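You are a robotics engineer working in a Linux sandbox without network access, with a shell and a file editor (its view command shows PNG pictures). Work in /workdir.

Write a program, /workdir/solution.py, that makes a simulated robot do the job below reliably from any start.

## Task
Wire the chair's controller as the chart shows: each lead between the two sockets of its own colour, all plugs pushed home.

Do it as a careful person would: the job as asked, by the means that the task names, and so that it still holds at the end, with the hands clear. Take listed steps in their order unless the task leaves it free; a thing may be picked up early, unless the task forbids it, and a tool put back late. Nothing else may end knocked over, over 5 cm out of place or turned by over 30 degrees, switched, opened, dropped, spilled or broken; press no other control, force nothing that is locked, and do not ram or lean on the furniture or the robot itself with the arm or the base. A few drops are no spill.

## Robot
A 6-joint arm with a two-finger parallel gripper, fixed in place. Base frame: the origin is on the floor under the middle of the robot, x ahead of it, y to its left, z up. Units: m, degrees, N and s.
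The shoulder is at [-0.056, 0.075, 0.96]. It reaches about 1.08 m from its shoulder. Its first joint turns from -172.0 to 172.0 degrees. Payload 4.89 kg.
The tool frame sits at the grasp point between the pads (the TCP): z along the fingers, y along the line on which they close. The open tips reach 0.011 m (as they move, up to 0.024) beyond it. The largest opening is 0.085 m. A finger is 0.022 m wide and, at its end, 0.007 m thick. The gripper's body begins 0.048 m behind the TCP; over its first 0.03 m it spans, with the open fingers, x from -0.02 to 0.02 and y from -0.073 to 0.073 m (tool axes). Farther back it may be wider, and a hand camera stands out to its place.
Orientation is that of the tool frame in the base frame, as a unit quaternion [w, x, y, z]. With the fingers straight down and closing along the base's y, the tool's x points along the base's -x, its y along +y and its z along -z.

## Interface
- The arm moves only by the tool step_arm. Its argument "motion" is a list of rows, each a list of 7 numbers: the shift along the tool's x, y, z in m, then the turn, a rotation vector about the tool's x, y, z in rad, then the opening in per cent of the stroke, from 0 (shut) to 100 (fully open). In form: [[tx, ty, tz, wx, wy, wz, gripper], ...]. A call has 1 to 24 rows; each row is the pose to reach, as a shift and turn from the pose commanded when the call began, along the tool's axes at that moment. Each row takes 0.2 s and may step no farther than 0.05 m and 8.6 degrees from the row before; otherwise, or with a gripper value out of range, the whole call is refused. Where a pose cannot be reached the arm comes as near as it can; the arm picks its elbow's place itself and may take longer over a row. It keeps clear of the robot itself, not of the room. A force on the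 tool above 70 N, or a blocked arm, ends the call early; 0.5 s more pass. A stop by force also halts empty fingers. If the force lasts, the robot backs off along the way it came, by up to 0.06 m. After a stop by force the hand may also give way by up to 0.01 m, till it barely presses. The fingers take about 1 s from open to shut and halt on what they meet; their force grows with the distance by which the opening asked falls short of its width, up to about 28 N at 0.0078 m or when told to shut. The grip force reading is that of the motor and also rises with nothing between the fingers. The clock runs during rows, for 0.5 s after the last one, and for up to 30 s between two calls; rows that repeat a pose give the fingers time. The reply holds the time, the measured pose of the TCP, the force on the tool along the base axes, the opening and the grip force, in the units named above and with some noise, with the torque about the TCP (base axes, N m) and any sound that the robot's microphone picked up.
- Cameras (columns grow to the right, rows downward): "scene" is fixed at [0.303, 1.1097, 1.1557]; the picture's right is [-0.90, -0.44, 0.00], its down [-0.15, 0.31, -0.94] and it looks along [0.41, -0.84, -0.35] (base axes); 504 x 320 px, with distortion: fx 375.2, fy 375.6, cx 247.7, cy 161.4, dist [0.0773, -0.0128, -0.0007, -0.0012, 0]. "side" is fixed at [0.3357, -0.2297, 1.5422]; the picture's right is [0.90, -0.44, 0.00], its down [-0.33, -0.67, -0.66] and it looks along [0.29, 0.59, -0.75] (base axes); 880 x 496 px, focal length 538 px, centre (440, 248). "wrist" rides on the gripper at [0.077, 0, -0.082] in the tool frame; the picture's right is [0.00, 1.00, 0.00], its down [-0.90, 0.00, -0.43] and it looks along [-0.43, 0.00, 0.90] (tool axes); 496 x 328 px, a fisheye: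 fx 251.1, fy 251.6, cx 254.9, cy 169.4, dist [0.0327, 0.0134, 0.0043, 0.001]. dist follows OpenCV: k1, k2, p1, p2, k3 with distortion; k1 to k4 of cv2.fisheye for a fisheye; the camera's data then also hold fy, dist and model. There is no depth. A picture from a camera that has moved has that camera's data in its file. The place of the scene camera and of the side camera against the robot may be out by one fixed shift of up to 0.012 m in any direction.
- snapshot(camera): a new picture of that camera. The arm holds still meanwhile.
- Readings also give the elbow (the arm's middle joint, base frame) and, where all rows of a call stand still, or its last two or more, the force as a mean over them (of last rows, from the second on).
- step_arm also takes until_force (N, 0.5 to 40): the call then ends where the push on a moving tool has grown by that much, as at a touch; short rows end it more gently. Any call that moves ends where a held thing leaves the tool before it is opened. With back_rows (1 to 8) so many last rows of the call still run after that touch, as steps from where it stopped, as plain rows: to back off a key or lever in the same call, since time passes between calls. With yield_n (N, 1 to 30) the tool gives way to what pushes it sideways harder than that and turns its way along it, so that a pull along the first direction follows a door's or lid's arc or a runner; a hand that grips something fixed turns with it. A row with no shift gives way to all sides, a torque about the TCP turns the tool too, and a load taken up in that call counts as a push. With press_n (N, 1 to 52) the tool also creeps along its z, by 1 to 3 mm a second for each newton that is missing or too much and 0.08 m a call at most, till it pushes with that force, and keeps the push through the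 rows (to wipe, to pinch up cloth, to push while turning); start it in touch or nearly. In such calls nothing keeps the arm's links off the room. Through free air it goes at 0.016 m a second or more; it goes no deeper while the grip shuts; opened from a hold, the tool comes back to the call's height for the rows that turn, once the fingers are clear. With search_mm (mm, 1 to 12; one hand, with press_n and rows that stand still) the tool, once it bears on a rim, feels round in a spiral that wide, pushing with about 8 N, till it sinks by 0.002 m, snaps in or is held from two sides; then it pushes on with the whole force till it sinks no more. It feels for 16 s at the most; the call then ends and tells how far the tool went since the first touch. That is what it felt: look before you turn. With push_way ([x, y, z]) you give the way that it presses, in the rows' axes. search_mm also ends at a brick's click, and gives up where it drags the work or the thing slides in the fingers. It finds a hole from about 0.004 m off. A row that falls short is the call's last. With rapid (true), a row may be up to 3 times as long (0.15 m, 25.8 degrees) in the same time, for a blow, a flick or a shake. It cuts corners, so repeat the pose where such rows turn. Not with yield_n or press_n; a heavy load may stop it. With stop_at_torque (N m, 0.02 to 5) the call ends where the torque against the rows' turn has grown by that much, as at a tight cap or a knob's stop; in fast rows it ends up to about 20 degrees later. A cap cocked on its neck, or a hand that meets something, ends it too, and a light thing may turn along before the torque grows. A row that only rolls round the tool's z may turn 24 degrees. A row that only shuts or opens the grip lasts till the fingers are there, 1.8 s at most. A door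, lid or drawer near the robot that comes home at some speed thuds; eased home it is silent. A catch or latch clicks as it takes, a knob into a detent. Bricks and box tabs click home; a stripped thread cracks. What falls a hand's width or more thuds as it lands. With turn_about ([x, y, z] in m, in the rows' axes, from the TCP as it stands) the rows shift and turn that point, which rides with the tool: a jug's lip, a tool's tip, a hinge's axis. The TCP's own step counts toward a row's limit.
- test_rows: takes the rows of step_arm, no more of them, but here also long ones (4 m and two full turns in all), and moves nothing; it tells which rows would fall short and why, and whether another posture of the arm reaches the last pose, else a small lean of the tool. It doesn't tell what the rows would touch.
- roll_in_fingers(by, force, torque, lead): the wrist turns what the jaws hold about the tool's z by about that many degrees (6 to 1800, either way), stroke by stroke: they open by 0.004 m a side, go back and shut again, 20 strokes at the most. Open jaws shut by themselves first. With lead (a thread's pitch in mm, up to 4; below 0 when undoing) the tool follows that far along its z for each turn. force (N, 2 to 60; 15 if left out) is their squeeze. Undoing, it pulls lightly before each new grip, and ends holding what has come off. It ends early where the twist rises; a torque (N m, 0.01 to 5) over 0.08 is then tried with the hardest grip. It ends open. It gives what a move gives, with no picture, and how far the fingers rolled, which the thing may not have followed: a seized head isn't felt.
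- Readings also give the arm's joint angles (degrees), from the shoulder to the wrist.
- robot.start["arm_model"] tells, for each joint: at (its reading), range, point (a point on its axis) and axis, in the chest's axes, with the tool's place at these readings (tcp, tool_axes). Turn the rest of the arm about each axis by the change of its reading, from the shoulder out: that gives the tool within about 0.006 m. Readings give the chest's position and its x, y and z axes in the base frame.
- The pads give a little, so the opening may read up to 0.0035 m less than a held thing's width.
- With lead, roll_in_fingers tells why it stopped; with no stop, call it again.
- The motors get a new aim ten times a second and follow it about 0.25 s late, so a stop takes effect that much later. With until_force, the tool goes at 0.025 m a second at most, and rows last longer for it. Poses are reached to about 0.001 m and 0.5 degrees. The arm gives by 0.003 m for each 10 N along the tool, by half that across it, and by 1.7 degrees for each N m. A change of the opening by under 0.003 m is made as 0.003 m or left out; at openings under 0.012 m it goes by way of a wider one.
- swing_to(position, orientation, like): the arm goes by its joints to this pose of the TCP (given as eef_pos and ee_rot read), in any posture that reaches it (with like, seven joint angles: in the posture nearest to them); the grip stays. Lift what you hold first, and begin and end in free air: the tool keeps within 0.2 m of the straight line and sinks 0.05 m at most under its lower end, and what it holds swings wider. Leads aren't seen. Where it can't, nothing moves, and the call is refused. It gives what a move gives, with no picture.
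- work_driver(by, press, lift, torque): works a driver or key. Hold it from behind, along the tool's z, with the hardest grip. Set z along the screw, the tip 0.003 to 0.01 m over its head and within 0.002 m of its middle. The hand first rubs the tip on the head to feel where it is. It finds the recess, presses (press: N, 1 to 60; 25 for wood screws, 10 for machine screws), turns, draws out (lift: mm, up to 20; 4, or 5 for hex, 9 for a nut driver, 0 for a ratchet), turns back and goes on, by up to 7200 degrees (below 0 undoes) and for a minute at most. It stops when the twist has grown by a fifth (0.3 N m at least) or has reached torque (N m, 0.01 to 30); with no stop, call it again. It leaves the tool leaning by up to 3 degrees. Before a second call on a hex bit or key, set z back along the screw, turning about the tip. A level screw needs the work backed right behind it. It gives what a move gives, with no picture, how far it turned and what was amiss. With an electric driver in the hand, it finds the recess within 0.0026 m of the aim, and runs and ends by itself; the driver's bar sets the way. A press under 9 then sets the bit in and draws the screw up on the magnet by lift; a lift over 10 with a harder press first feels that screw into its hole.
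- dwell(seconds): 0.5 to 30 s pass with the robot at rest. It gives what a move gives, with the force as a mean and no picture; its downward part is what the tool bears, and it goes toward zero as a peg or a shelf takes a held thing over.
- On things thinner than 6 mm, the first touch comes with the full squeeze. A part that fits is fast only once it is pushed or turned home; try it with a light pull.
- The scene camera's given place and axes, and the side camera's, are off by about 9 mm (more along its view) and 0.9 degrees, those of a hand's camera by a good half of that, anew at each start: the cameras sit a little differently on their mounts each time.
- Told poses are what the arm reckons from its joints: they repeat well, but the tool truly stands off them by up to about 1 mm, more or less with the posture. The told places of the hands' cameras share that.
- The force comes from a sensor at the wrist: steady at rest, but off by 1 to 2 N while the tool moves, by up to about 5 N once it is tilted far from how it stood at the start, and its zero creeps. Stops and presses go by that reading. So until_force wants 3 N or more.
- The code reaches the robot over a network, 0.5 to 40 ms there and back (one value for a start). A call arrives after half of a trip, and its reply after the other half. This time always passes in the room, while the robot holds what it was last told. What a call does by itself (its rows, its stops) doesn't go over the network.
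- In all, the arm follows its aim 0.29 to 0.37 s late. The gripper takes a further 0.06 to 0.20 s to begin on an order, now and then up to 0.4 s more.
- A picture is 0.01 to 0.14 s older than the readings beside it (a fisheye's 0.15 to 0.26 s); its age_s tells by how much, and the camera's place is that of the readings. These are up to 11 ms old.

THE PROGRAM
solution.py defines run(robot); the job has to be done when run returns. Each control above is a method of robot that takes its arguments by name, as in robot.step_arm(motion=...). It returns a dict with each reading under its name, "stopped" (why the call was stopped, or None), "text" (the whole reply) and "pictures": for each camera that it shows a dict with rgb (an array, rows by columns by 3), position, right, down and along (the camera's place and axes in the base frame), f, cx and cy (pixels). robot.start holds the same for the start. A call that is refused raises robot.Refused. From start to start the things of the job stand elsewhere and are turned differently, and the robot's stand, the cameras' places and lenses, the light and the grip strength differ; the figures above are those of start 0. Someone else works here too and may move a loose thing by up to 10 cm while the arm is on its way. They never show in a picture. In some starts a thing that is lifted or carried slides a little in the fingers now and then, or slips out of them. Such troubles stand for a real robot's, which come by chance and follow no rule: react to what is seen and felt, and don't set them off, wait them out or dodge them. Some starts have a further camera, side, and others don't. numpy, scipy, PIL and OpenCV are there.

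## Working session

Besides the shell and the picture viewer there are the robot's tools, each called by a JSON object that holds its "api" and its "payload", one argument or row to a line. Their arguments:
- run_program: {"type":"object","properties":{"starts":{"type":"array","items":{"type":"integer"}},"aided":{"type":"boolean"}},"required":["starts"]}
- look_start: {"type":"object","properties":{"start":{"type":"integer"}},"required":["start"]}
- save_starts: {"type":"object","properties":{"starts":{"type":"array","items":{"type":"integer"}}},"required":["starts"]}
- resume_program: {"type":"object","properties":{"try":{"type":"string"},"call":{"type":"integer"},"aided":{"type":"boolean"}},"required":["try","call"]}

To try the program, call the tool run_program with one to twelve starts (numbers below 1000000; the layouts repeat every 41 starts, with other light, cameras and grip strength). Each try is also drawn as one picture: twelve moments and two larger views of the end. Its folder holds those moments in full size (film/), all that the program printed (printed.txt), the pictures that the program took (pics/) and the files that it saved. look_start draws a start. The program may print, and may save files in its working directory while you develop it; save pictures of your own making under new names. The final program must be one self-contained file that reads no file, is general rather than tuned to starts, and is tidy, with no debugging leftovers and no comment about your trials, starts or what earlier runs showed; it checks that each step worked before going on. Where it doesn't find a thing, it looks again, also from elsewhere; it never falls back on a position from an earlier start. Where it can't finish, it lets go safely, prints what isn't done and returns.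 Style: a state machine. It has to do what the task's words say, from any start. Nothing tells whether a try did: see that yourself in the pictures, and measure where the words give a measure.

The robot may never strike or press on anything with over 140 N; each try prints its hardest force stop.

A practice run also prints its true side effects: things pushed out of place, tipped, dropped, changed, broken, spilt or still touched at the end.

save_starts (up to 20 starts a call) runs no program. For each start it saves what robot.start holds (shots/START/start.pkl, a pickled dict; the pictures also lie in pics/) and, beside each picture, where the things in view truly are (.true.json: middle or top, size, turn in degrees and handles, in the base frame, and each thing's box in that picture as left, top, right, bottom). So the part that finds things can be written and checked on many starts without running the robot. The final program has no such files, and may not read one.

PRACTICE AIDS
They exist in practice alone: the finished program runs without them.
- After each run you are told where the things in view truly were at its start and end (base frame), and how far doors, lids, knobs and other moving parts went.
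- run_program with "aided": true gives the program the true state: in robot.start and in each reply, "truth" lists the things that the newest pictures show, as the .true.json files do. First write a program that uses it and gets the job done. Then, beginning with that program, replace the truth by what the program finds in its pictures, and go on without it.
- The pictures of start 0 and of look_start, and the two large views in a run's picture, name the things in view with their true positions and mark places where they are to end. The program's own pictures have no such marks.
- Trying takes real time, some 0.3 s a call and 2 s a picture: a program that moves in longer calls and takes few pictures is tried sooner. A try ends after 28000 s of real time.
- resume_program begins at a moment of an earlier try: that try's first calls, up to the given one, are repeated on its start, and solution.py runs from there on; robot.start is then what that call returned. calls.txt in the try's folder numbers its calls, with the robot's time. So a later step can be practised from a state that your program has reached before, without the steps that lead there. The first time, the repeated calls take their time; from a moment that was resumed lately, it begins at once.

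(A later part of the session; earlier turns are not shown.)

```bash
cd /workdir && sed -n 1,260p src/z_job.py
```

```text
# ---------------------------------------------------------------- the job

class Job:
    """The state machine: each state is a method that returns the next state, or None at the end.

    Once:               survey > measure
    For each plug:      scan > choose > approach > take > carry > align > insert > push > release > inspect
    At the end:         check_all > finish
    An awkward plug:    pull_out or follow_cord > hoist; roll_over
    After trouble:      withdraw, put_down, lost, regrip; give_up after too many setbacks
    """

    MOST_SETBACKS = 40

    # Passes over the bench: the stops along the row, and how far before and above the sockets.
    SWEEPS = (((-0.3, -0.1, 0.1, 0.3), 0.125, 0.17),
              ((-0.42, -0.14, 0.14, 0.42), 0.23, 0.15),
              ((-0.36, -0.18, 0, 0.18, 0.36), 0.04, 0.11))

    def __init__(self, robot):
        self.arm = Arm(robot)
        self.row = None
        self.scene = self.socket = self.plug = self.cord = self.grasp = self.hold = None
        self.way_back = []
        self.pushes = self.setbacks = 0
        self.lookouts = [((0.57, 0.28, 0.97), 35), ((0.50, 0.15, 0.97), 40), ((0.55, 0.45, 0.97), 35),
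                         ((0.62, 0.25, 1.00), 25), ((0.42, 0.25, 0.95), 45)]

    def run(self):
        state = self.survey
        try:
            while state:
                log('STATE', state.__name__, self.arm.reply['time_s'])  #D
                state = state()
        except self.arm.robot.Refused:
            log('REFUSED')  #D
            self.give_up()

    @property
    def high(self):
        """The height at which the fingertips pass over everything."""
        return self.row.bench + UNIT_HEIGHT + 0.02

    def survey(self):
        """Find the row of sockets from afar, trying one lookout after another."""
        if not self.lookouts:
            return self.give_up
        place, lean = self.lookouts.pop(0)
        self.arm.move(np.array(place), hand(0, lean))
        places = sockets_in_line(spot_sockets(self.arm.look(), BENCH_GUESS + SOCKET_HEIGHT))
        if len(places) < 5:
            return self.survey
        self.row = Row(places)
        return self.measure

    def measure(self):
        """See the sockets from close by and from several sides: their exact places and their colours."""
        arm, row = self.arm, self.row
        middle = np.median(row.along(row.places))
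        views = []
        for across in (0.30, 0.15, 0, -0.15, -0.30):
            arm.move(row.point(middle + across, 0.055, 0.075), hand(row.heading, 40))
            views.append(arm.look())
        if not row.collect(views):
            return self.survey
        middle = np.median(row.along(row.places))
        for across, before, above, yaw, lean in ((-0.07, 0.05, 0.075, 40, 30), (0.07, 0.05, 0.075, -40, 30),
                                                 (0, 0.06, 0.095, 0, 62), (0, 0.05, 0.075, 0, 5)):
            arm.move(row.point(middle + across, before, above), hand(row.heading + yaw, lean))
            views.append(arm.look())
        misfit = row.adjust(views, arm.mount)
        dbg('misfit', misfit, arm.mount * 1e3, row.middle)  #D
        if misfit > 0.5 or not row.name_colours(views):
            return self.survey
        EXTRA['row'] = dict(places=row.places, sockets=[(s.colour, s.place) for s in row.sockets])  #D
        return self.scan

    def overview(self, stops, before, above):
        """Pictures of the bench from above, at these stops along the row."""
        arm, row = self.arm, self.row
        arm.opening = STROKE
        middle = np.mean([row.along(socket.place) for socket in (row.sockets[0], row.sockets[-1])])
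        views = []
        for across in sorted(middle + np.array(stops), reverse=bool(row.along(arm.place) > middle)):
            arm.travel(*arm.within_reach(row.point(across, before, above), row.heading, 0), self.high)
            views.append(arm.look())
        return views

    def scan(self):
        """Find the loose plugs; look again from elsewhere while some are missing."""
        row = self.row
        empty = sum(not socket.filled for socket in row.sockets)
        if self.arm.tugged:             # plugs that were home may have come loose
            self.arm.tugged = False
            for socket in row.sockets:
                socket.latched = min(socket.latched, 1)
            return self.check_all
        if not empty:
            return self.check_all
        views = []
        for sweep in self.SWEEPS:
            views += self.overview(*sweep)
            self.scene = Scene(row, self.arm.reach, views)
            dbg('found', len(self.scene.plugs), 'of', empty, [(p.colour, round(float(p.score), 2)) for p in self.scene.plugs if p.score < 0.6])  #D
            if len(self.scene.plugs) == empty:
                break
        return self.choose

    def choose(self):
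        """Pick the next plug: one that is free, and whose cord will not come to lie on others."""
        row, scene = self.row, self.scene
        options = []
        for rank, colour in enumerate(next_colours(scene.plugs, row)):
            plugs = sorted((p for p in scene.plugs if p.colour == colour), key=lambda p: row.along(p.place))
            sockets = [s for s in row.sockets if s.colour == colour and not s.filled]
            if len(sockets) == 1 and not plugs:
                options.append((1.5 * rank + 0.7 * sockets[0].tries - BLOCKED, None, sockets[0], None))
            if len(plugs) < len(sockets):
                sockets.sort(key=lambda s: sum(np.linalg.norm(s.place - p.place) for p in plugs))
            for plug, socket, outward in zip(plugs, sockets, (-1, 1)):
                grasp = scene.plug_grasp(plug, socket)
                cost = min(grasp.cost, BLOCKED) if grasp else BLOCKED
                if len(sockets) == 1:
                    cost -= BLOCKED
                else:
                    cost += 2 * ramp(outward * (row.along(plug.place) - row.along(socket.place)), 0.0, 0.1)
                    cost += 2 * (len(plugs) == 1)
                options.append((cost + 1.5 * rank + 0.7 * socket.tries, plug, socket, grasp))
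                dbg('option', colour, plug.place, round(plug.heading), round(options[-1][0], 2), grasp and grasp.info, truth_err(plug))  #D
        if not options:
            return self.retry(self.check_all, weight=6)
        _, self.plug, self.socket, self.grasp = min(options, key=lambda option: option[0])
        dbg('chosen', self.socket.colour, self.plug and (fmt(self.plug.place), round(self.plug.heading)), 'to', self.socket.place)  #D
        return self.approach if self.plug else self.follow_cord

    def retry(self, state=None, weight=1):
        """Count a setback, and go on with this state or with a fresh look at the bench."""
        dbg('FAIL', caller(), self.socket and self.socket.colour)  #D
        if self.socket:
            self.socket.tries += 1
        self.setbacks += weight
        return self.give_up if self.setbacks > self.MOST_SETBACKS else state or self.scan

    def approach(self):
        """Look at the plug from close by, and settle how to take it."""
        arm, scene, plug = self.arm, self.scene, self.plug
        arm.opening = 0.05
        if self.grasp:
            arm.travel(self.grasp.place + 0.062 * UP - 0.012 * plug.axes[:, 0], self.grasp.axes, self.high)
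        else:
            facing = np.clip(wrapped(plug.heading - self.row.heading), -60, 60)
            over = np.array([*(plug.place - 0.025 * self.row.into)[:2], self.high + 0.012])
            arm.travel(*arm.within_reach(over, self.row.heading + facing, 10), self.high)
        view = arm.look()
        seen = locate_loose(plug, view, scene.views, self.row)
        dbg('hover', seen and (round(float(seen.score), 2), fmt(seen.place), 'roll', round(float(seen.roll)), truth_err(seen)))  #D
        moved = not seen or (np.linalg.norm(seen.place - plug.place) > 0.006
                             and seen.place[2] < self.row.bench + LYING + 0.002)
        if moved and self.socket.doubts < 2:
            self.socket.doubts += 1
            return self.retry()
        self.socket.doubts = 0
        if not seen:
            return self.follow_cord if self.other_socket.filled else self.pull_out
        scene.plugs[scene.plugs.index(plug)] = self.plug = seen
        scene.add(view)
        self.grasp = scene.plug_grasp(seen, self.socket)
        dbg('grasp', self.grasp and (round(self.grasp.cost, 2), self.grasp.info))  #D
        if self.grasp and self.grasp.cost < BLOCKED and self.socket.misses < 2:
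            return self.take
        return self.pull_out

    @property
    def other_socket(self):
        return next(s for s in self.row.sockets if s.colour == self.socket.colour and s is not self.socket)

    def follow_cord(self):
        """Find a plug that cannot be made out by following the cord from the lead's seated end."""
        row = self.row
        if self.plug:
            self.scene = Scene(row, self.arm.reach, [view for sweep in self.SWEEPS for view in self.overview(*sweep)])
        self.cord = trace_cord(seated_plug(self.other_socket, row), CORD_LENGTH, self.scene.views, row)[::-1]
        self.plug = plug_at_end(self.socket.colour, self.cord)
        self.scene.plugs = [plug for plug in self.scene.plugs if plug.colour != self.socket.colour]
        dbg('end of cord', self.plug.place, self.plug.axes[:, 0], truth_err(self.plug))  #D
        if np.linalg.norm(self.plug.place - self.socket.place) < 0.025 and self.socket.misses < 2:
            self.socket.misses += 1
            return self.retry(self.inspect)
        return self.hoist

    def descend(self, grasp):
        """Lower the open fingers to a grasp, feeling the way; by how much they fell short."""
        arm = self.arm
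        arm.opening = grasp.opening
        above = grasp.place + 0.055 * grasp.up
        over = above + max(arm.place[2] - above[2] - 0.005, 0) * UP
        if arm.move(over, grasp.axes, rest=2) and arm.move(above, grasp.axes, rest=2):
            arm.move(grasp.place, grasp.axes, until_force=5)
        dbg('short', (arm.place - grasp.place) * 1e3)  #D
        return np.linalg.norm(arm.place - grasp.place)

    def let_go(self, opening=PICK_OPENING + 0.002):
        """Open the fingers just enough, and rise."""
        self.arm.grip(max(opening, self.arm.width))
        self.arm.shift(0.05 * UP, step=0.02)

    def pull_out(self):
        """Find the cord of a plug that the fingers cannot get at."""
        self.cord = trace_cord(self.plug, 0.135, self.scene.views, self.row)
        return self.hoist

    def hoist(self):
        """Lift the plug by its cord and lay it down in the open."""
        arm, scene = self.arm, self.scene
        self.socket.misses = 0
        grasp = scene.cord_grasp(self.plug, self.cord, self.socket.tries)
        if not grasp:
            return self.retry()
        dbg('pull', grasp.cost, grasp.info)  #D
        way = scene.way_out(self.plug, grasp)
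        if self.descend(grasp) < 0.007:
            arm.grip(0.0)
            peek(self.arm, 'cord')  #D
            if 0.001 < arm.width < 0.012:
                for pose in way:
                    if not arm.tow(*pose):
                        arm.tow(grasp.place + 0.003 * UP, grasp.axes)
                        break
                    peek(self.arm, 'hoist')  #D
        self.let_go(CORD_OPENING)
        return self.retry()

    def take(self):
        """Grip the plug by its flanks."""
        arm = self.arm
        if self.descend(self.grasp) < 0.007:
            arm.grip(0.0)
            if abs(arm.width - PLUG_WIDTH) < 0.002:
                self.hold = Hold(self.plug, arm.place, arm.axes).centred()
                self.pushes = 0
                peek(self.arm, 'grip')  #D
                return self.carry
            if abs(arm.width - PLUG_HEIGHT) < 0.002:
                return self.roll_over
        peek(self.arm, 'badgrip')  #D
        self.let_go()
        self.socket.misses += 1
        return self.retry()

    def roll_over(self):
        """Tip a plug that lies on its side onto its face."""
        arm = self.arm
        arm.tow(arm.place + 0.02 * UP, arm.axes)
        arm.tow(*self.scene.way_over(self.plug, self.grasp))
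        peek(self.arm, 'roll')  #D
        arm.grip(PICK_OPENING)
        arm.shift(-0.03 * arm.axes[:, 2])
        self.let_go()
        self.socket.misses += 1
        return self.retry()
```

```bash
cd /workdir && sed -n 260,490p src/z_job.py; cat build.py; cat rep.sh
```

```text
        return self.retry()

    @property
    def held(self):
        """The plug in the fingers, where it is now."""
        return self.hold.plug(self.arm.place, self.arm.axes)

    @property
    def holding(self):
        return self.arm.width > PLUG_WIDTH - 0.004

    @property
    def gap(self):
        """How far the held plug is from home."""
        return self.row.before(self.held.place) - SEATED

    def at_socket(self, gap, above=0.0):
        """The tool's pose that holds the plug in line with its socket, so far from home."""
        return self.hold.tool_pose(self.socket.place - (SEATED + gap) * self.row.into + above * UP, self.row.axes)

    def carry(self):
        """Bring the plug before its socket, over the leads that are already in."""
        arm, plug = self.arm, self.plug
        place = self.held.place
        over_nose = self.scene.cords_at(plug.place, plug.heading, (0.006, 0.026), (-0.016, 0.017), ALOFT,
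                                        plug.other_colours)
        if over_nose > 0.2:             # draw it out from under that cord first
            dbg('back out')  #D
            place = place - 0.035 * unit(plug.axes[:, 0] * [1, 1, 0]) + 0.002 * UP
        lifted = np.array([*(place - 0.008 * self.row.into)[:2], self.socket.place[2] + 0.025])
        poses = [self.hold.tool_pose(point, self.held.axes) for point in (place, lifted)]
        self.way_back = []
        for pose in poses + [self.at_socket(0.028, 0.025), self.at_socket(0.017)]:
            free = np.linalg.norm(arm.place - pose[0]) < 0.002 or arm.tow(*pose)
            if not self.holding:
                return self.lost
            if not free:
                return self.put_down
            self.way_back.insert(0, pose)
        return self.align

    def align(self):
        """See how the plug sits in the fingers, and line it up with the socket."""
        arm = self.arm
        self.hold.centred()
        expected = self.held  #D
        seen = locate_held(self.held, arm.look(), arm.width)
        if not seen:
            arm.tow(*self.at_socket(0.028, 0.015))
            seen = locate_held(self.held, arm.look(), arm.width)
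            dbg('FAIL unseen in hand', bool(seen))  #D
        if seen:
            dbg('in hand', seen.score, (seen.place - expected.place) @ expected.axes * 1e3, np.degrees(rotvec(expected.axes.T @ seen.axes)), truth_err(seen))  #D
            self.hold = Hold(seen, arm.place, arm.axes)
        if not self.scene.fit_for(self.hold, self.socket, spare=0.009):
            return self.put_down
        arm.move(*self.at_socket(0.015), rest=2)
        return self.insert if self.holding else self.lost

    def insert(self):
        """Feel the nose into the socket."""
        arm = self.arm
        self.pushes += 1
        arm.snapped = False
        arm.move(*self.at_socket(-0.002), until_force=12)
        dbg('probe gap', self.gap * 1e3, arm.snapped)  #D
        if self.holding and self.gap > NOSE_IN and self.pushes > 1:
            peek(self.arm, 'rim')  #D
            arm.send([(arm.place, arm.axes)] * 4, press_n=9, search_mm=4, push_way=(self.row.into @ arm.axes).tolist())
            dbg('search gap', self.gap * 1e3, arm.snapped)  #D
            if self.holding and not arm.snapped:
                nose = self.held.points(np.array([NOSE[1, 0], 0, 0]))
                arm.move(*self.hold.tool_pose(nose - (NOSE[1, 0] + 0.002) * self.row.into, self.row.axes))
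        if not self.holding:
            return self.lost
        return self.push if self.gap <= NOSE_IN else self.withdraw

    def push(self):
        """Push the plug firmly against its stop, till it goes no farther; it snaps shortly before."""
        arm = self.arm
        for force in (32, 20, 20):
            gap = self.gap
            arm.shift((gap + 0.011) * self.row.into, until_force=force)
            dbg('push gap', self.gap * 1e3, arm.snapped, arm.force)  #D
            if not (self.holding and arm.stopped) or gap - self.gap < 0.0015:
                break
        if not self.holding:
            return self.lost
        home = arm.snapped or self.socket.latched or (self.pushes > 2 and self.gap < HOME_GAP)
        return self.release if home else self.withdraw

    def withdraw(self):
        """Back out after a push that did not get home."""
        peek(self.arm, 'nosnap')  #D
        self.arm.shift((self.gap - 0.017) * self.row.into, until_force=22)
        dbg('withdrawn', self.gap * 1e3)  #D
        if not self.holding:
            return self.lost
        if self.gap < 0.005:
            return self.release
        return self.align if self.pushes < 4 else self.put_down

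    def put_down(self):
        """Lay the plug back where it came from, to take it afresh."""
        arm = self.arm
        peek(self.arm, 'putdown')  #D
        for pose in self.way_back[:-1]:
            if not arm.tow(*pose):
                break
        arm.shift((self.row.bench + LYING - self.held.place[2]) * UP, until_force=4)
        self.let_go()
        self.socket.misses += 1
        return self.retry()

    def lost(self):
        """The plug has left the fingers."""
        peek(self.arm, 'lost')  #D
        self.let_go()
        near = np.linalg.norm(self.arm.place - self.socket.place) < 0.1
        return self.retry(self.inspect if near else self.scan)

    def release(self):
        """Ease the push, let go and rise clear."""
        arm, row = self.arm, self.row
        push = -arm.force @ row.into
        if push > 4:
            arm.shift(-(push - 2) * 0.00016 * row.into)
        self.let_go()
        self.socket.latched += 1
        self.socket.misses = 0
        return self.inspect

    def look_at(self, socket):
        """The plug in this socket, looked for from up to three sides; or None."""
        arm, row = self.arm, self.row
        arm.opening = 0.05
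        for yaw in (0, 30, -30):
            place = socket.place - 0.035 * turn('z', yaw) @ row.into + 0.075 * UP
            arm.travel(*arm.within_reach(place, row.heading + yaw, 12), self.high - 0.015)
            seen = locate_seated(socket, arm.look(), row)
            dbg('seat', socket.colour, seen and (round(float(seen.score), 2), 'gap', float(round(1e3 * (row.before(seen.place) - SEATED), 1)), round(seen.heading - row.heading, 1), truth_err(seen)))  #D
            if seen or not socket.latched:
                break
        if not seen:
            socket.latched = 0
        return seen

    def is_home(self, plug, socket):
        """A plug is home if it was pushed till it latched and shows neither gap nor skew.

        A second push settles doubts."""
        if not plug or not socket.latched:
            return False
        lenience = min(socket.latched, 2)
        return (abs(self.row.before(plug.place) - SEATED) < lenience * HOME_GAP
                and abs(plug.heading - self.row.heading) < lenience * HOME_SKEW)

    def inspect(self):
        """See whether the plug is home; one that sticks out is gripped again."""
        self.plug = self.look_at(self.socket)
        self.socket.filled = self.is_home(self.plug, self.socket)
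        if self.socket.filled:
            return self.scan
        return self.retry(self.regrip if self.plug and self.socket.misses < 2 else self.scan)

    def regrip(self):
        """Take hold of a plug that sticks in its socket."""
        arm, row = self.arm, self.row
        plug = Plug(self.plug.colour, self.socket.place - row.before(self.plug.place) * row.into, row.axes)
        underside = plug.place[2] - LYING
        opening = PICK_OPENING + 0.0008 * min(abs(self.plug.heading - row.heading), 12)
        for lean in LEANS:
            grasp = Grasp(plug.place - 0.007 * row.into, hand(row.heading, lean), underside + 0.001, opening)
            if self.scene.fit_for(Hold(plug, grasp.place, grasp.axes), self.socket):
                break
        if self.descend(grasp) < 0.005:
            arm.grip(0.0)
            if abs(arm.width - PLUG_WIDTH) < 0.002:
                self.hold = Hold(plug, arm.place, arm.axes).centred()
                self.pushes = 1
                self.way_back = [self.at_socket(gap) for gap in (0.03, 0.09, 0.09)]
                arm.snapped = False
                return self.push
        self.socket.misses += 1
        return self.lost

    def check_all(self):
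        """Look at every socket once more."""
        for socket in self.row.sockets:
            seen = self.look_at(socket)
            socket.filled = self.is_home(seen, socket)
            if seen and not socket.filled:
                self.socket = socket
                return self.retry(self.inspect)
        return self.finish if all(socket.filled for socket in self.row.sockets) else self.scan

    def retreat(self):
        """Take the hand up and back, clear of the work."""
        self.arm.shift((self.high + 0.05 - self.arm.tip[2]) * UP - 0.08 * self.row.into)

    def finish(self):
        self.retreat()
        print('All leads are wired.')
        print(self.setbacks, round(self.arm.reply['time_s']))  #D

    def give_up(self):
        """Set down whatever is held, rise clear and tell what is left to do."""
        if not (self.row and self.row.sockets):
            print('Not done: the sockets were not found, so no lead is wired.')
            return
        if self.arm.opening == 0:
            self.arm.shift((self.row.bench - self.arm.tip[2]) * UP, until_force=4)
            self.let_go()
        self.retreat()
        left = [socket.colour for socket in self.row.sockets if not socket.filled]
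        print('Not done: no plug is surely home in these sockets:', ', '.join(left))


def run(robot):
    try:  #D
        Job(robot).run()  #D
    except Exception:  #D
        import traceback; log(traceback.format_exc()); print('CRASH')  #D
    dump()  #D
    return  #D
    Job(robot).run()
import glob,sys,re
final='final' in sys.argv
out=''
for f in sorted(glob.glob('/workdir/src/*.py')):
    if final and 'debug' in f: continue
    for l in open(f):
        if final and l.rstrip().endswith('#D'): continue
        out+=l
out=re.sub(r'\n{4,}','\n\n\n',out).rstrip('\n')+'\n'
open('/workdir/'+('solution.py' if 'lib' not in sys.argv else 'lib.py'),'w').write(out)
#!/bin/bash
# summary of a batch: setbacks in order
for d in runs/$1_start*; do
 echo "== ${d#runs/} $(tail -1 $d/printed.txt | cut -c1-80) | $(grep -m1 -o 'misfit [0-9.]*' $d/log.txt) | gap $(grep -o "'gap', [-0-9.]*" $d/log.txt | cut -d' ' -f2 | sort -n | sed -n '1p;$p' | tr '\n' ' ')"
 grep -n 'FAIL\|Traceback\|Error\|REFUSED\|search gap\|withdrawn\|seat.*None\|DROPPED\|STATE follow_cord' $d/log.txt | sed 's/ *# //; s/FAIL //; s/\.[0-9][0-9]* *.*//; s/STATE //' | tr '\n' ';' | cut -c1-900; echo
done
```

```bash
cd /workdir && python3 build.py && python3 -c "import ast;ast.parse(open('solution.py').read())" && tail -12 solution.py
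```

```text
        left = [socket.colour for socket in self.row.sockets if not socket.filled]
        print('Not done: no plug is surely home in these sockets:', ', '.join(left))


def run(robot):
    try:  #D
        Job(robot).run()  #D
    except Exception:  #D
        import traceback; log(traceback.format_exc()); print('CRASH')  #D
    dump()  #D
    return  #D
    Job(robot).run()
```

{"api": "run_program", "payload": {
  "starts": [131,132,133,134,135,136,137,138,139,140],
  "aided": true
}}

```text
start 131: the program ran to its end; ended at 539 s after 388 calls; force stops 0; side effects: none; picture: runs/026_start131/film.png
truly, at the start (base frame, m): red lead middle [0.494, 0.441, 0.743]; red plug middle [0.601, 0.361, 0.747], turned -104.0 degrees; red plug middle [0.625, 0.462, 0.747], turned -104.0 degrees; blue lead middle [0.599, 0.531, 0.743]; blue plug middle [0.707, 0.443, 0.747], turned -97.0 degrees; blue plug middle [0.719, 0.546, 0.747], turned -97.0 degrees; yellow lead middle [0.571, 0.234, 0.743]; yellow plug middle [0.673, 0.311, 0.747], turned -72.0 degrees; yellow plug middle [0.705, 0.212, 0.747], turned -72.0 degrees; green lead middle [0.488, 0.07, 0.743]; green plug middle [0.582, 0.164, 0.747], turned -68.0 degrees; green plug middle [0.621, 0.068, 0.747], turned -68.0 degrees; white lead middle [0.595, -0.175, 0.743]; white plug middle [0.689, -0.082, 0.747], turned -68.0 degrees; white plug middle [0.727, -0.179, 0.747], turned -68.0 degrees
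truly, at the end (base frame, m): red lead middle [0.63, 0.387, 0.762]; red plug middle [0.75, 0.334, 0.782], turned -90.0 degrees; red plug middle [0.75, 0.445, 0.782], turned -90.0 degrees; blue lead middle [0.657, 0.447, 0.762]; blue plug middle [0.75, 0.293, 0.782], turned -90.0 degrees; blue plug middle [0.75, 0.585, 0.782], turned -90.0 degrees; yellow lead middle [0.631, 0.152, 0.762]; yellow plug middle [0.75, 0.208, 0.782], turned -90.0 degrees; yellow plug middle [0.75, 0.085, 0.782], turned -90.0 degrees; green lead middle [0.645, 0.123, 0.765]; green plug middle [0.75, 0.25, 0.782], turned -89.0 degrees; green plug middle [0.75, -0.008, 0.782], turned -91.0 degrees; white lead middle [0.646, 0.035, 0.769]; white plug middle [0.75, 0.166, 0.782], turned -90.0 degrees; white plug middle [0.75, -0.1, 0.782], turned -90.0 degrees; limit switch middle [0.956, 0.752, 0.753], turned -90.0 degrees
All leads are wired.
1 539

start 132: the program ran to its end; ended at 581 s after 424 calls; force stops 0; side effects: none; picture: runs/026_start132/film.png
truly, at the start (base frame, m): red lead middle [0.571, 0.415, 0.745]; red plug middle [0.701, 0.429, 0.747], turned -61.0 degrees; red plug middle [0.655, 0.521, 0.747], turned -57.0 degrees; blue lead middle [0.542, 0.708, 0.743]; blue plug middle [0.606, 0.592, 0.747], turned -128.0 degrees; blue plug middle [0.67, 0.674, 0.747], turned -128.0 degrees; yellow lead middle [0.598, 0.315, 0.744]; yellow plug middle [0.73, 0.332, 0.747], turned -104.0 degrees; yellow plug middle [0.702, 0.233, 0.747], turned -107.0 degrees; green lead middle [0.614, 0.14, 0.744]; green plug middle [0.746, 0.187, 0.747], turned -104.0 degrees; green plug middle [0.721, 0.086, 0.747], turned -104.0 degrees; white lead middle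 [0.519, 0.018, 0.743]; white plug middle [0.61, 0.115, 0.747], turned -66.0 degrees; white plug middle [0.651, 0.019, 0.747], turned -67.0 degrees
truly, at the end (base frame, m): red lead middle [0.696, 0.398, 0.764]; red plug middle [0.8, 0.384, 0.782], turned -90.0 degrees; red plug middle [0.8, 0.495, 0.782], turned -90.0 degrees; blue lead middle [0.704, 0.489, 0.77]; blue plug middle [0.8, 0.343, 0.782], turned -90.0 degrees; blue plug middle [0.8, 0.636, 0.782], turned -90.0 degrees; yellow lead middle [0.697, 0.239, 0.762]; yellow plug middle [0.8, 0.259, 0.782], turned -91.0 degrees; yellow plug middle [0.8, 0.136, 0.782], turned -91.0 degrees; green lead middle [0.698, 0.163, 0.763]; green plug middle [0.8, 0.3, 0.782], turned -90.0 degrees; green plug middle [0.8, 0.042, 0.782], turned -90.0 degrees; white lead middle [0.698, 0.085, 0.763]; white plug middle [0.8, 0.216, 0.782], turned -90.0 degrees; white plug middle [0.8, -0.049, 0.782], turned -91.0 degrees; limit switch middle [1.006, 0.802, 0.753], turned -90.0 degrees
All leads are wired.
2 581

start 133: the program ran to its end; ended at 535 s after 354 calls; force stops 0; side effects: none; picture: runs/026_start133/film.png
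truly, at the start (base frame, m): red lead middle [0.609, 0.424, 0.743]; red plug middle [0.74, 0.399, 0.747], turned -78.0 degrees; red plug middle [0.718, 0.5, 0.747], turned -78.0 degrees; blue lead middle [0.589, 0.685, 0.743]; blue plug middle [0.671, 0.581, 0.747], turned -119.0 degrees; blue plug middle [0.721, 0.672, 0.747], turned -119.0 degrees; yellow lead middle [0.679, 0.352, 0.747]; yellow plug middle [0.766, 0.45, 0.747], turned -62.0 degrees; yellow plug middle [0.814, 0.358, 0.747], turned -62.0 degrees; green lead middle [0.574, 0.3, 0.743]; green plug middle [0.705, 0.278, 0.747], turned -123.0 degrees; green plug middle [0.648, 0.19, 0.747], turned -123.0 degrees; white lead middle [0.667, 0.079, 0.743]; white plug middle [0.799, 0.09, 0.747], turned -108.0 degrees; white plug middle [0.766, -0.009, 0.747], turned -108.0 degrees
truly, at the end (base frame, m): red lead middle [0.73, 0.438, 0.761]; red plug middle [0.85, 0.385, 0.782], turned -90.0 degrees; red plug middle [0.85, 0.496, 0.782], turned -90.0 degrees; blue lead middle [0.754, 0.489, 0.771]; blue plug middle [0.85, 0.343, 0.782], turned -90.0 degrees; blue plug middle [0.85, 0.636, 0.782], turned -90.0 degrees; yellow lead middle [0.731, 0.201, 0.763]; yellow plug middle [0.85, 0.259, 0.782], turned -90.0 degrees; yellow plug middle [0.85, 0.135, 0.782], turned -90.0 degrees; green lead middle [0.747, 0.172, 0.762]; green plug middle [0.85, 0.3, 0.782], turned -90.0 degrees; green plug middle [0.85, 0.042, 0.782], turned -90.0 degrees; white lead middle [0.749, 0.084, 0.761]; white plug middle [0.85, 0.216, 0.782], turned -90.0 degrees; white plug middle [0.85, -0.05, 0.782], turned -90.0 degrees; limit switch middle [1.056, 0.802, 0.753], turned -90.0 degrees
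All leads are wired.
0 535

start 134: the program ran to its end; ended at 516 s after 361 calls; force stops 0; side effects: none; picture: runs/026_start134/film.png
truly, at the start (base frame, m): red lead middle [0.569, 0.302, 0.743]; red plug middle [0.693, 0.257, 0.747], turned -87.0 degrees; red plug middle [0.688, 0.36, 0.747], turned -87.0 degrees; blue lead middle [0.509, 0.642, 0.743]; blue plug middle [0.605, 0.55, 0.747], turned -111.0 degrees; blue plug middle [0.642, 0.647, 0.747], turned -111.0 degrees; yellow lead middle [0.572, 0.244, 0.744]; yellow plug middle [0.692, 0.299, 0.747], turned -89.0 degrees; yellow plug middle [0.695, 0.195, 0.747], turned -89.0 degrees; green lead middle [0.547, 0.096, 0.743]; green plug middle [0.677, 0.121, 0.747], turned -102.0 degrees; green plug middle [0.655, 0.02, 0.747], turned -102.0 degrees; white lead middle [0.562, -0.046, 0.743]; white plug middle [0.693, -0.067, 0.747], turned -122.0 degrees; white plug middle [0.638, -0.155, 0.747], turned -122.0 degrees
truly, at the end (base frame, m): red lead middle [0.63, 0.392, 0.761]; red plug middle [0.75, 0.334, 0.782], turned -90.0 degrees; red plug middle [0.75, 0.445, 0.782], turned -90.0 degrees; blue lead middle [0.654, 0.438, 0.771]; blue plug middle [0.75, 0.292, 0.782], turned -90.0 degrees; blue plug middle [0.75, 0.585, 0.782], turned -90.0 degrees; yellow lead middle [0.631, 0.147, 0.761]; yellow plug middle [0.75, 0.208, 0.782], turned -90.0 degrees; yellow plug middle [0.75, 0.085, 0.782], turned -90.0 degrees; green lead middle [0.646, 0.122, 0.764]; green plug middle [0.75, 0.25, 0.782], turned -90.0 degrees; green plug middle [0.75, -0.008, 0.782], turned -90.0 degrees; white lead middle [0.647, 0.034, 0.767]; white plug middle [0.75, 0.166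, 0.782], turned -90.0 degrees; white plug middle [0.75, -0.1, 0.782], turned -90.0 degrees; limit switch middle [1.043, 0.708, 0.753], turned -92.0 degrees
All leads are wired.
0 516

start 135: the program ran to its end; ended at 608 s after 418 calls; force stops 0; side effects: none; picture: runs/026_start135/film.png
truly, at the start (base frame, m): red lead middle [0.471, 0.397, 0.744]; red plug middle [0.602, 0.399, 0.747], turned -67.0 degrees; red plug middle [0.561, 0.499, 0.747], turned -61.0 degrees; blue lead middle [0.484, 0.494, 0.743]; blue plug middle [0.614, 0.459, 0.747], turned -81.0 degrees; blue plug middle [0.595, 0.561, 0.747], turned -81.0 degrees; yellow lead middle [0.463, 0.292, 0.745]; yellow plug middle [0.584, 0.337, 0.747], turned -93.0 degrees; yellow plug middle [0.586, 0.239, 0.747], turned -93.0 degrees; green lead middle [0.466, 0.194, 0.745]; green plug middle [0.568, 0.284, 0.747], turned -69.0 degrees; green plug middle [0.595, 0.184, 0.747], turned -72.0 degrees; white lead middle [0.505, -0.087, 0.743]; white plug middle [0.618, -0.018, 0.747], turned -82.0 degrees; white plug middle [0.633, -0.121, 0.747], turned -82.0 degrees
truly, at the end (base frame, m): red lead middle [0.58, 0.442, 0.762]; red plug middle [0.7, 0.384, 0.782], turned -90.0 degrees; red plug middle [0.7, 0.495, 0.782], turned -90.0 degrees; blue lead middle [0.604, 0.489, 0.769]; blue plug middle [0.7, 0.343, 0.782], turned -90.0 degrees; blue plug middle [0.7, 0.635, 0.782], turned -90.0 degrees; yellow lead middle [0.594, 0.173, 0.76]; yellow plug middle [0.7, 0.259, 0.782], turned -90.0 degrees; yellow plug middle [0.7, 0.135, 0.782], turned -89.0 degrees; green lead middle [0.595, 0.17, 0.763]; green plug middle [0.7, 0.3, 0.782], turned -89.0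 degrees; green plug middle [0.7, 0.042, 0.782], turned -90.0 degrees; white lead middle [0.597, 0.084, 0.767]; white plug middle [0.7, 0.216, 0.782], turned -90.0 degrees; white plug middle [0.7, -0.05, 0.782], turned -90.0 degrees
All leads are wired.
2 608

start 136: the program ran to its end; ended at 529 s after 361 calls; force stops 0; side effects: none; picture: runs/026_start136/film.png
truly, at the start (base frame, m): red lead middle [0.652, 0.442, 0.743]; red plug middle [0.759, 0.364, 0.747], turned -103.0 degrees; red plug middle [0.783, 0.465, 0.747], turned -103.0 degrees; blue lead middle [0.648, 0.658, 0.743]; blue plug middle [0.719, 0.546, 0.747], turned -124.0 degrees; blue plug middle [0.778, 0.632, 0.747], turned -124.0 degrees; yellow lead middle [0.637, 0.3, 0.743]; yellow plug middle [0.769, 0.308, 0.747], turned -110.0 degrees; yellow plug middle [0.734, 0.21, 0.747], turned -110.0 degrees; green lead middle [0.688, 0.041, 0.743]; green plug middle [0.791, 0.124, 0.747], turned -75.0 degrees; green plug middle [0.819, 0.023, 0.747], turned -75.0 degrees; white lead middle [0.66, -0.168, 0.743]; white plug middle [0.761, -0.082, 0.747], turned -73.0 degrees; white plug middle [0.792, -0.181, 0.747], turned -73.0 degrees
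truly, at the end (base frame, m): red lead middle [0.73, 0.388, 0.762]; red plug middle [0.85, 0.335, 0.782], turned -90.0 degrees; red plug middle [0.85, 0.446, 0.782], turned -90.0 degrees; blue lead middle [0.754, 0.439, 0.771]; blue plug middle [0.85, 0.293, 0.782], turned -90.0 degrees; blue plug middle [0.85, 0.586, 0.782], turned -90.0 degrees; yellow lead middle [0.731, 0.148, 0.762]; yellow plug middle [0.85, 0.208, 0.782], turned -90.0 degrees; yellow plug middle [0.85, 0.086, 0.782], turned -90.0 degrees; green lead middle [0.745, 0.122, 0.766]; green plug middle [0.85, 0.25, 0.782], turned -90.0 degrees; green plug middle [0.85, -0.008, 0.782], turned -90.0 degrees; white lead middle [0.746, 0.034, 0.77]; white plug middle [0.85, 0.166, 0.782], turned -90.0 degrees; white plug middle [0.85, -0.1, 0.782], turned -90.0 degrees; limit switch middle [1.056, 0.752, 0.753], turned -90.0 degrees
All leads are wired.
0 529

start 137: the program ran to its end; ended at 597 s after 401 calls; force stops 0; side effects: none; picture: runs/026_start137/film.png
truly, at the start (base frame, m): red lead middle [0.504, 0.381, 0.743]; red plug middle [0.61, 0.301, 0.747], turned -104.0 degrees; red plug middle [0.635, 0.402, 0.747], turned -104.0 degrees; blue lead middle [0.505, 0.564, 0.743]; blue plug middle [0.633, 0.53, 0.747], turned -82.0 degrees; blue plug middle [0.618, 0.633, 0.747], turned -82.0 degrees; yellow lead middle [0.467, 0.143, 0.745]; yellow plug middle [0.555, 0.243, 0.747], turned -65.0 degrees; yellow plug middle [0.6, 0.149, 0.747], turned -64.0 degrees; green lead middle [0.546, 0.131, 0.743]; green plug middle [0.665, 0.188, 0.747], turned -88.0 degrees; green plug middle [0.67, 0.084, 0.747], turned -89.0 degrees; white lead middle [0.42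, 0.028, 0.743]; white plug middle [0.555, 0.029, 0.747], turned -108.0 degrees; white plug middle [0.511, -0.065, 0.747], turned -114.0 degrees
truly, at the end (base frame, m): red lead middle [0.58, 0.337, 0.761]; red plug middle [0.7, 0.284, 0.782], turned -90.0 degrees; red plug middle [0.7, 0.395, 0.782], turned -90.0 degrees; blue lead middle [0.604, 0.389, 0.771]; blue plug middle [0.7, 0.243, 0.782], turned -90.0 degrees; blue plug middle [0.7, 0.535, 0.782], turned -90.0 degrees; yellow lead middle [0.583, 0.094, 0.762]; yellow plug middle [0.7, 0.158, 0.782], turned -90.0 degrees; yellow plug middle [0.7, 0.035, 0.782], turned -90.0 degrees; green lead middle [0.597, 0.073, 0.761]; green plug middle [0.7, 0.2, 0.782], turned -90.0 degrees; green plug middle [0.7, -0.058, 0.782], turned -90.0 degrees; white lead middle [0.598, -0.016, 0.764]; white plug middle [0.7, 0.116, 0.782], turned -90.0 degrees; white plug middle [0.7, -0.15, 0.782], turned -90.0 degrees
All leads are wired.
2 597

start 138: the program ran to its end; ended at 866 s after 613 calls; force stops 0; side effects: none; picture: runs/026_start138/film.png
truly, at the start (base frame, m): red lead middle [0.536, 0.362, 0.743]; red plug middle [0.653, 0.299, 0.747], turned -95.0 degrees; red plug middle [0.662, 0.403, 0.747], turned -95.0 degrees; blue lead middle [0.573, 0.512, 0.743]; blue plug middle [0.687, 0.446, 0.747], turned -97.0 degrees; blue plug middle [0.7, 0.549, 0.747], turned -97.0 degrees; yellow lead middle [0.609, 0.192, 0.745]; yellow plug middle [0.713, 0.277, 0.747], turned -66.0 degrees; yellow plug middle [0.736, 0.187, 0.747], turned -73.0 degrees; green lead middle [0.632, 0.092, 0.743]; green plug middle [0.762, 0.089, 0.747], turned -115.0 degrees; green plug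 middle [0.723, -0.006, 0.747], turned -112.0 degrees; white lead middle [0.515, 0.003, 0.743]; white plug middle [0.638, 0.054, 0.747], turned -88.0 degrees; white plug middle [0.635, -0.051, 0.747], turned -92.0 degrees
truly, at the end (base frame, m): red lead middle [0.68, 0.338, 0.761]; red plug middle [0.8, 0.284, 0.782], turned -90.0 degrees; red plug middle [0.8, 0.395, 0.782], turned -90.0 degrees; blue lead middle [0.704, 0.389, 0.771]; blue plug middle [0.8, 0.242, 0.782], turned -91.0 degrees; blue plug middle [0.8, 0.535, 0.782], turned -90.0 degrees; yellow lead middle [0.684, 0.073, 0.763]; yellow plug middle [0.8, 0.158, 0.782], turned -89.0 degrees; yellow plug middle [0.8, 0.035, 0.782], turned -89.0 degrees; green lead middle [0.706, 0.069, 0.764]; green plug middle [0.8, 0.2, 0.782], turned -91.0 degrees; green plug middle [0.8, -0.058, 0.782], turned -91.0 degrees; white lead middle [0.698, -0.017, 0.762]; white plug middle [0.8, 0.116, 0.782], turned -89.0 degrees; white plug middle [0.8, -0.15, 0.782], turned -91.0 degrees; limit switch middle [1.006, 0.702, 0.753], turned -90.0 degrees
All leads are wired.
8 866

start 139: the program ran to its end; ended at 529 s after 374 calls; force stops 0; side effects: none; picture: runs/026_start139/film.png
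truly, at the start (base frame, m): red lead middle [0.526, 0.429, 0.743]; red plug middle [0.629, 0.345, 0.747], turned -107.0 degrees; red plug middle [0.658, 0.444, 0.747], turned -107.0 degrees; blue lead middle [0.535, 0.61, 0.743]; blue plug middle [0.665, 0.588, 0.747], turned -77.0 degrees; blue plug middle [0.641, 0.689, 0.747], turned -77.0 degrees; yellow lead middle [0.537, 0.187, 0.743]; yellow plug middle [0.623, 0.192, 0.747], turned -79.0 degrees; yellow plug middle [0.643, 0.09, 0.747], turned -79.0 degrees; green lead middle [0.432, 0.059, 0.743]; green plug middle [0.515, 0.163, 0.747], turned -62.0 degrees; green plug middle [0.564, 0.072, 0.747], turned -62.0 degrees; white lead middle [0.504, -0.047, 0.743]; white plug middle [0.624, 0.009, 0.747], turned -88.0 degrees; white plug middle [0.628, -0.095, 0.747], turned -88.0 degrees
truly, at the end (base frame, m): red lead middle [0.58, 0.388, 0.762]; red plug middle [0.7, 0.334, 0.782], turned -90.0 degrees; red plug middle [0.7, 0.445, 0.782], turned -90.0 degrees; blue lead middle [0.604, 0.439, 0.771]; blue plug middle [0.7, 0.292, 0.782], turned -90.0 degrees; blue plug middle [0.7, 0.585, 0.782], turned -90.0 degrees; yellow lead middle [0.609, 0.201, 0.763]; yellow plug middle [0.7, 0.208, 0.782], turned -90.0 degrees; yellow plug middle [0.7, 0.085, 0.782], turned -90.0 degrees; green lead middle [0.596, 0.122, 0.761]; green plug middle [0.7, 0.25, 0.782], turned -89.0 degrees; green plug middle [0.7, -0.008, 0.782], turned -91.0 degrees; white lead middle [0.598, 0.034, 0.764]; white plug middle [0.7, 0.166, 0.782], turned -90.0 degrees; white plug middle [0.7, -0.1, 0.782], turned -91.0 degrees
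All leads are wired.
1 529

start 140: the program ran to its end; ended at 574 s after 403 calls; force stops 0; side effects: none; picture: runs/026_start140/film.png
truly, at the start (base frame, m): red lead middle [0.611, 0.427, 0.744]; red plug middle [0.738, 0.382, 0.747], turned -88.0 degrees; red plug middle [0.729, 0.487, 0.747], turned -88.0 degrees; blue lead middle [0.585, 0.662, 0.743]; blue plug middle [0.668, 0.559, 0.747], turned -118.0 degrees; blue plug middle [0.717, 0.651, 0.747], turned -118.0 degrees; yellow lead middle [0.613, 0.406, 0.743]; yellow plug middle [0.748, 0.434, 0.747], turned -102.0 degrees; yellow plug middle [0.717, 0.334, 0.747], turned -99.0 degrees; green lead middle [0.537, 0.137, 0.743]; green plug middle [0.634, 0.227, 0.747], turned -70.0 degrees; green plug middle [0.67, 0.13, 0.747], turned -72.0 degrees; white lead middle [0.622, 0.04, 0.743]; white plug middle [0.753, 0.062, 0.747], turned -104.0 degrees; white plug middle [0.728, -0.039, 0.747], turned -104.0 degrees
truly, at the end (base frame, m): red lead middle [0.68, 0.392, 0.762]; red plug middle [0.8, 0.334, 0.782], turned -90.0 degrees; red plug middle [0.8, 0.445, 0.782], turned -90.0 degrees; blue lead middle [0.704, 0.439, 0.772]; blue plug middle [0.8, 0.292, 0.782], turned -91.0 degrees; blue plug middle [0.8, 0.585, 0.782], turned -90.0 degrees; yellow lead middle [0.681, 0.145, 0.762]; yellow plug middle [0.8, 0.208, 0.782], turned -90.0 degrees; yellow plug middle [0.8, 0.085, 0.782], turned -90.0 degrees; green lead middle [0.696, 0.122, 0.762]; green plug middle [0.8, 0.25, 0.782], turned -90.0 degrees; green plug middle [0.8, -0.008, 0.782], turned -90.0 degrees; white lead middle [0.698, 0.034, 0.761]; white plug middle [0.8, 0.166, 0.782], turned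 -89.0 degrees; white plug middle [0.8, -0.1, 0.782], turned -91.0 degrees; wiring chart middle [1.064, 0.344, 0.873], turned -96.0 degrees
All leads are wired.
3 574
```

```bash
cd /workdir && ./rep.sh 026
```

```text
== 026_start131 1 539 | misfit 0.1092 | gap -0.7 0.6 
76:withdrawn 17;147:withdrawn 16;483:hoist red;530:withdrawn 16;

== 026_start132 2 581 | misfit 0.0921 | gap -2.0 0.5 
463:lost white;478:seat white None;487:seat blue None;496:seat blue None;692:check_all blue;

== 026_start133 0 535 | misfit 0.1103 | gap -0.5 1.0 
303:withdrawn 17;

== 026_start134 0 516 | misfit 0.1177 | gap -0.7 0.8 
299:withdrawn 16;416:withdrawn 16;426:search gap 7;

== 026_start135 2 608 | misfit 0.0872 | gap -0.7 0.3 
238:lost red;243:seat white None;246:seat green None;252:seat white None;258:seat green None;261:seat blue None;267:seat red None;270:seat blue None;317:hoist red;683:withdrawn 16;693:search gap 4;

== 026_start136 0 529 | misfit 0.081 | gap -1.1 0.3 
76:withdrawn 16;86:search gap 4;152:withdrawn 16;219:withdrawn 16;

== 026_start137 2 597 | misfit 0.0752 | gap -0.8 0.6 
190:withdrawn 16;417:put_down blue;618:hoist yellow;

== 026_start138 8 866 | misfit 0.146 | gap -1.0 2.6 
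305:withdrawn 16;315:search gap 5;375:withdrawn 16;489:hoist green;532:hoist green;545:check_all yellow;550:inspect yellow;611:hoist green;655:withdrawn 17;719:withdrawn 16;729:search gap 5;783:hoist green;824:hoist green;865:hoist green;934:seat yellow None;937:seat yellow None;940:seat yellow None;

== 026_start139 1 529 | misfit 0.0857 | gap -0.4 0.6 
133:withdrawn 16;143:search gap 4;471:hoist white;

== 026_start140 3 574 | misfit 0.0942 | gap -0.5 0.9 
441:hover red;463:hover red;506:hoist red;658:withdrawn 17;
```

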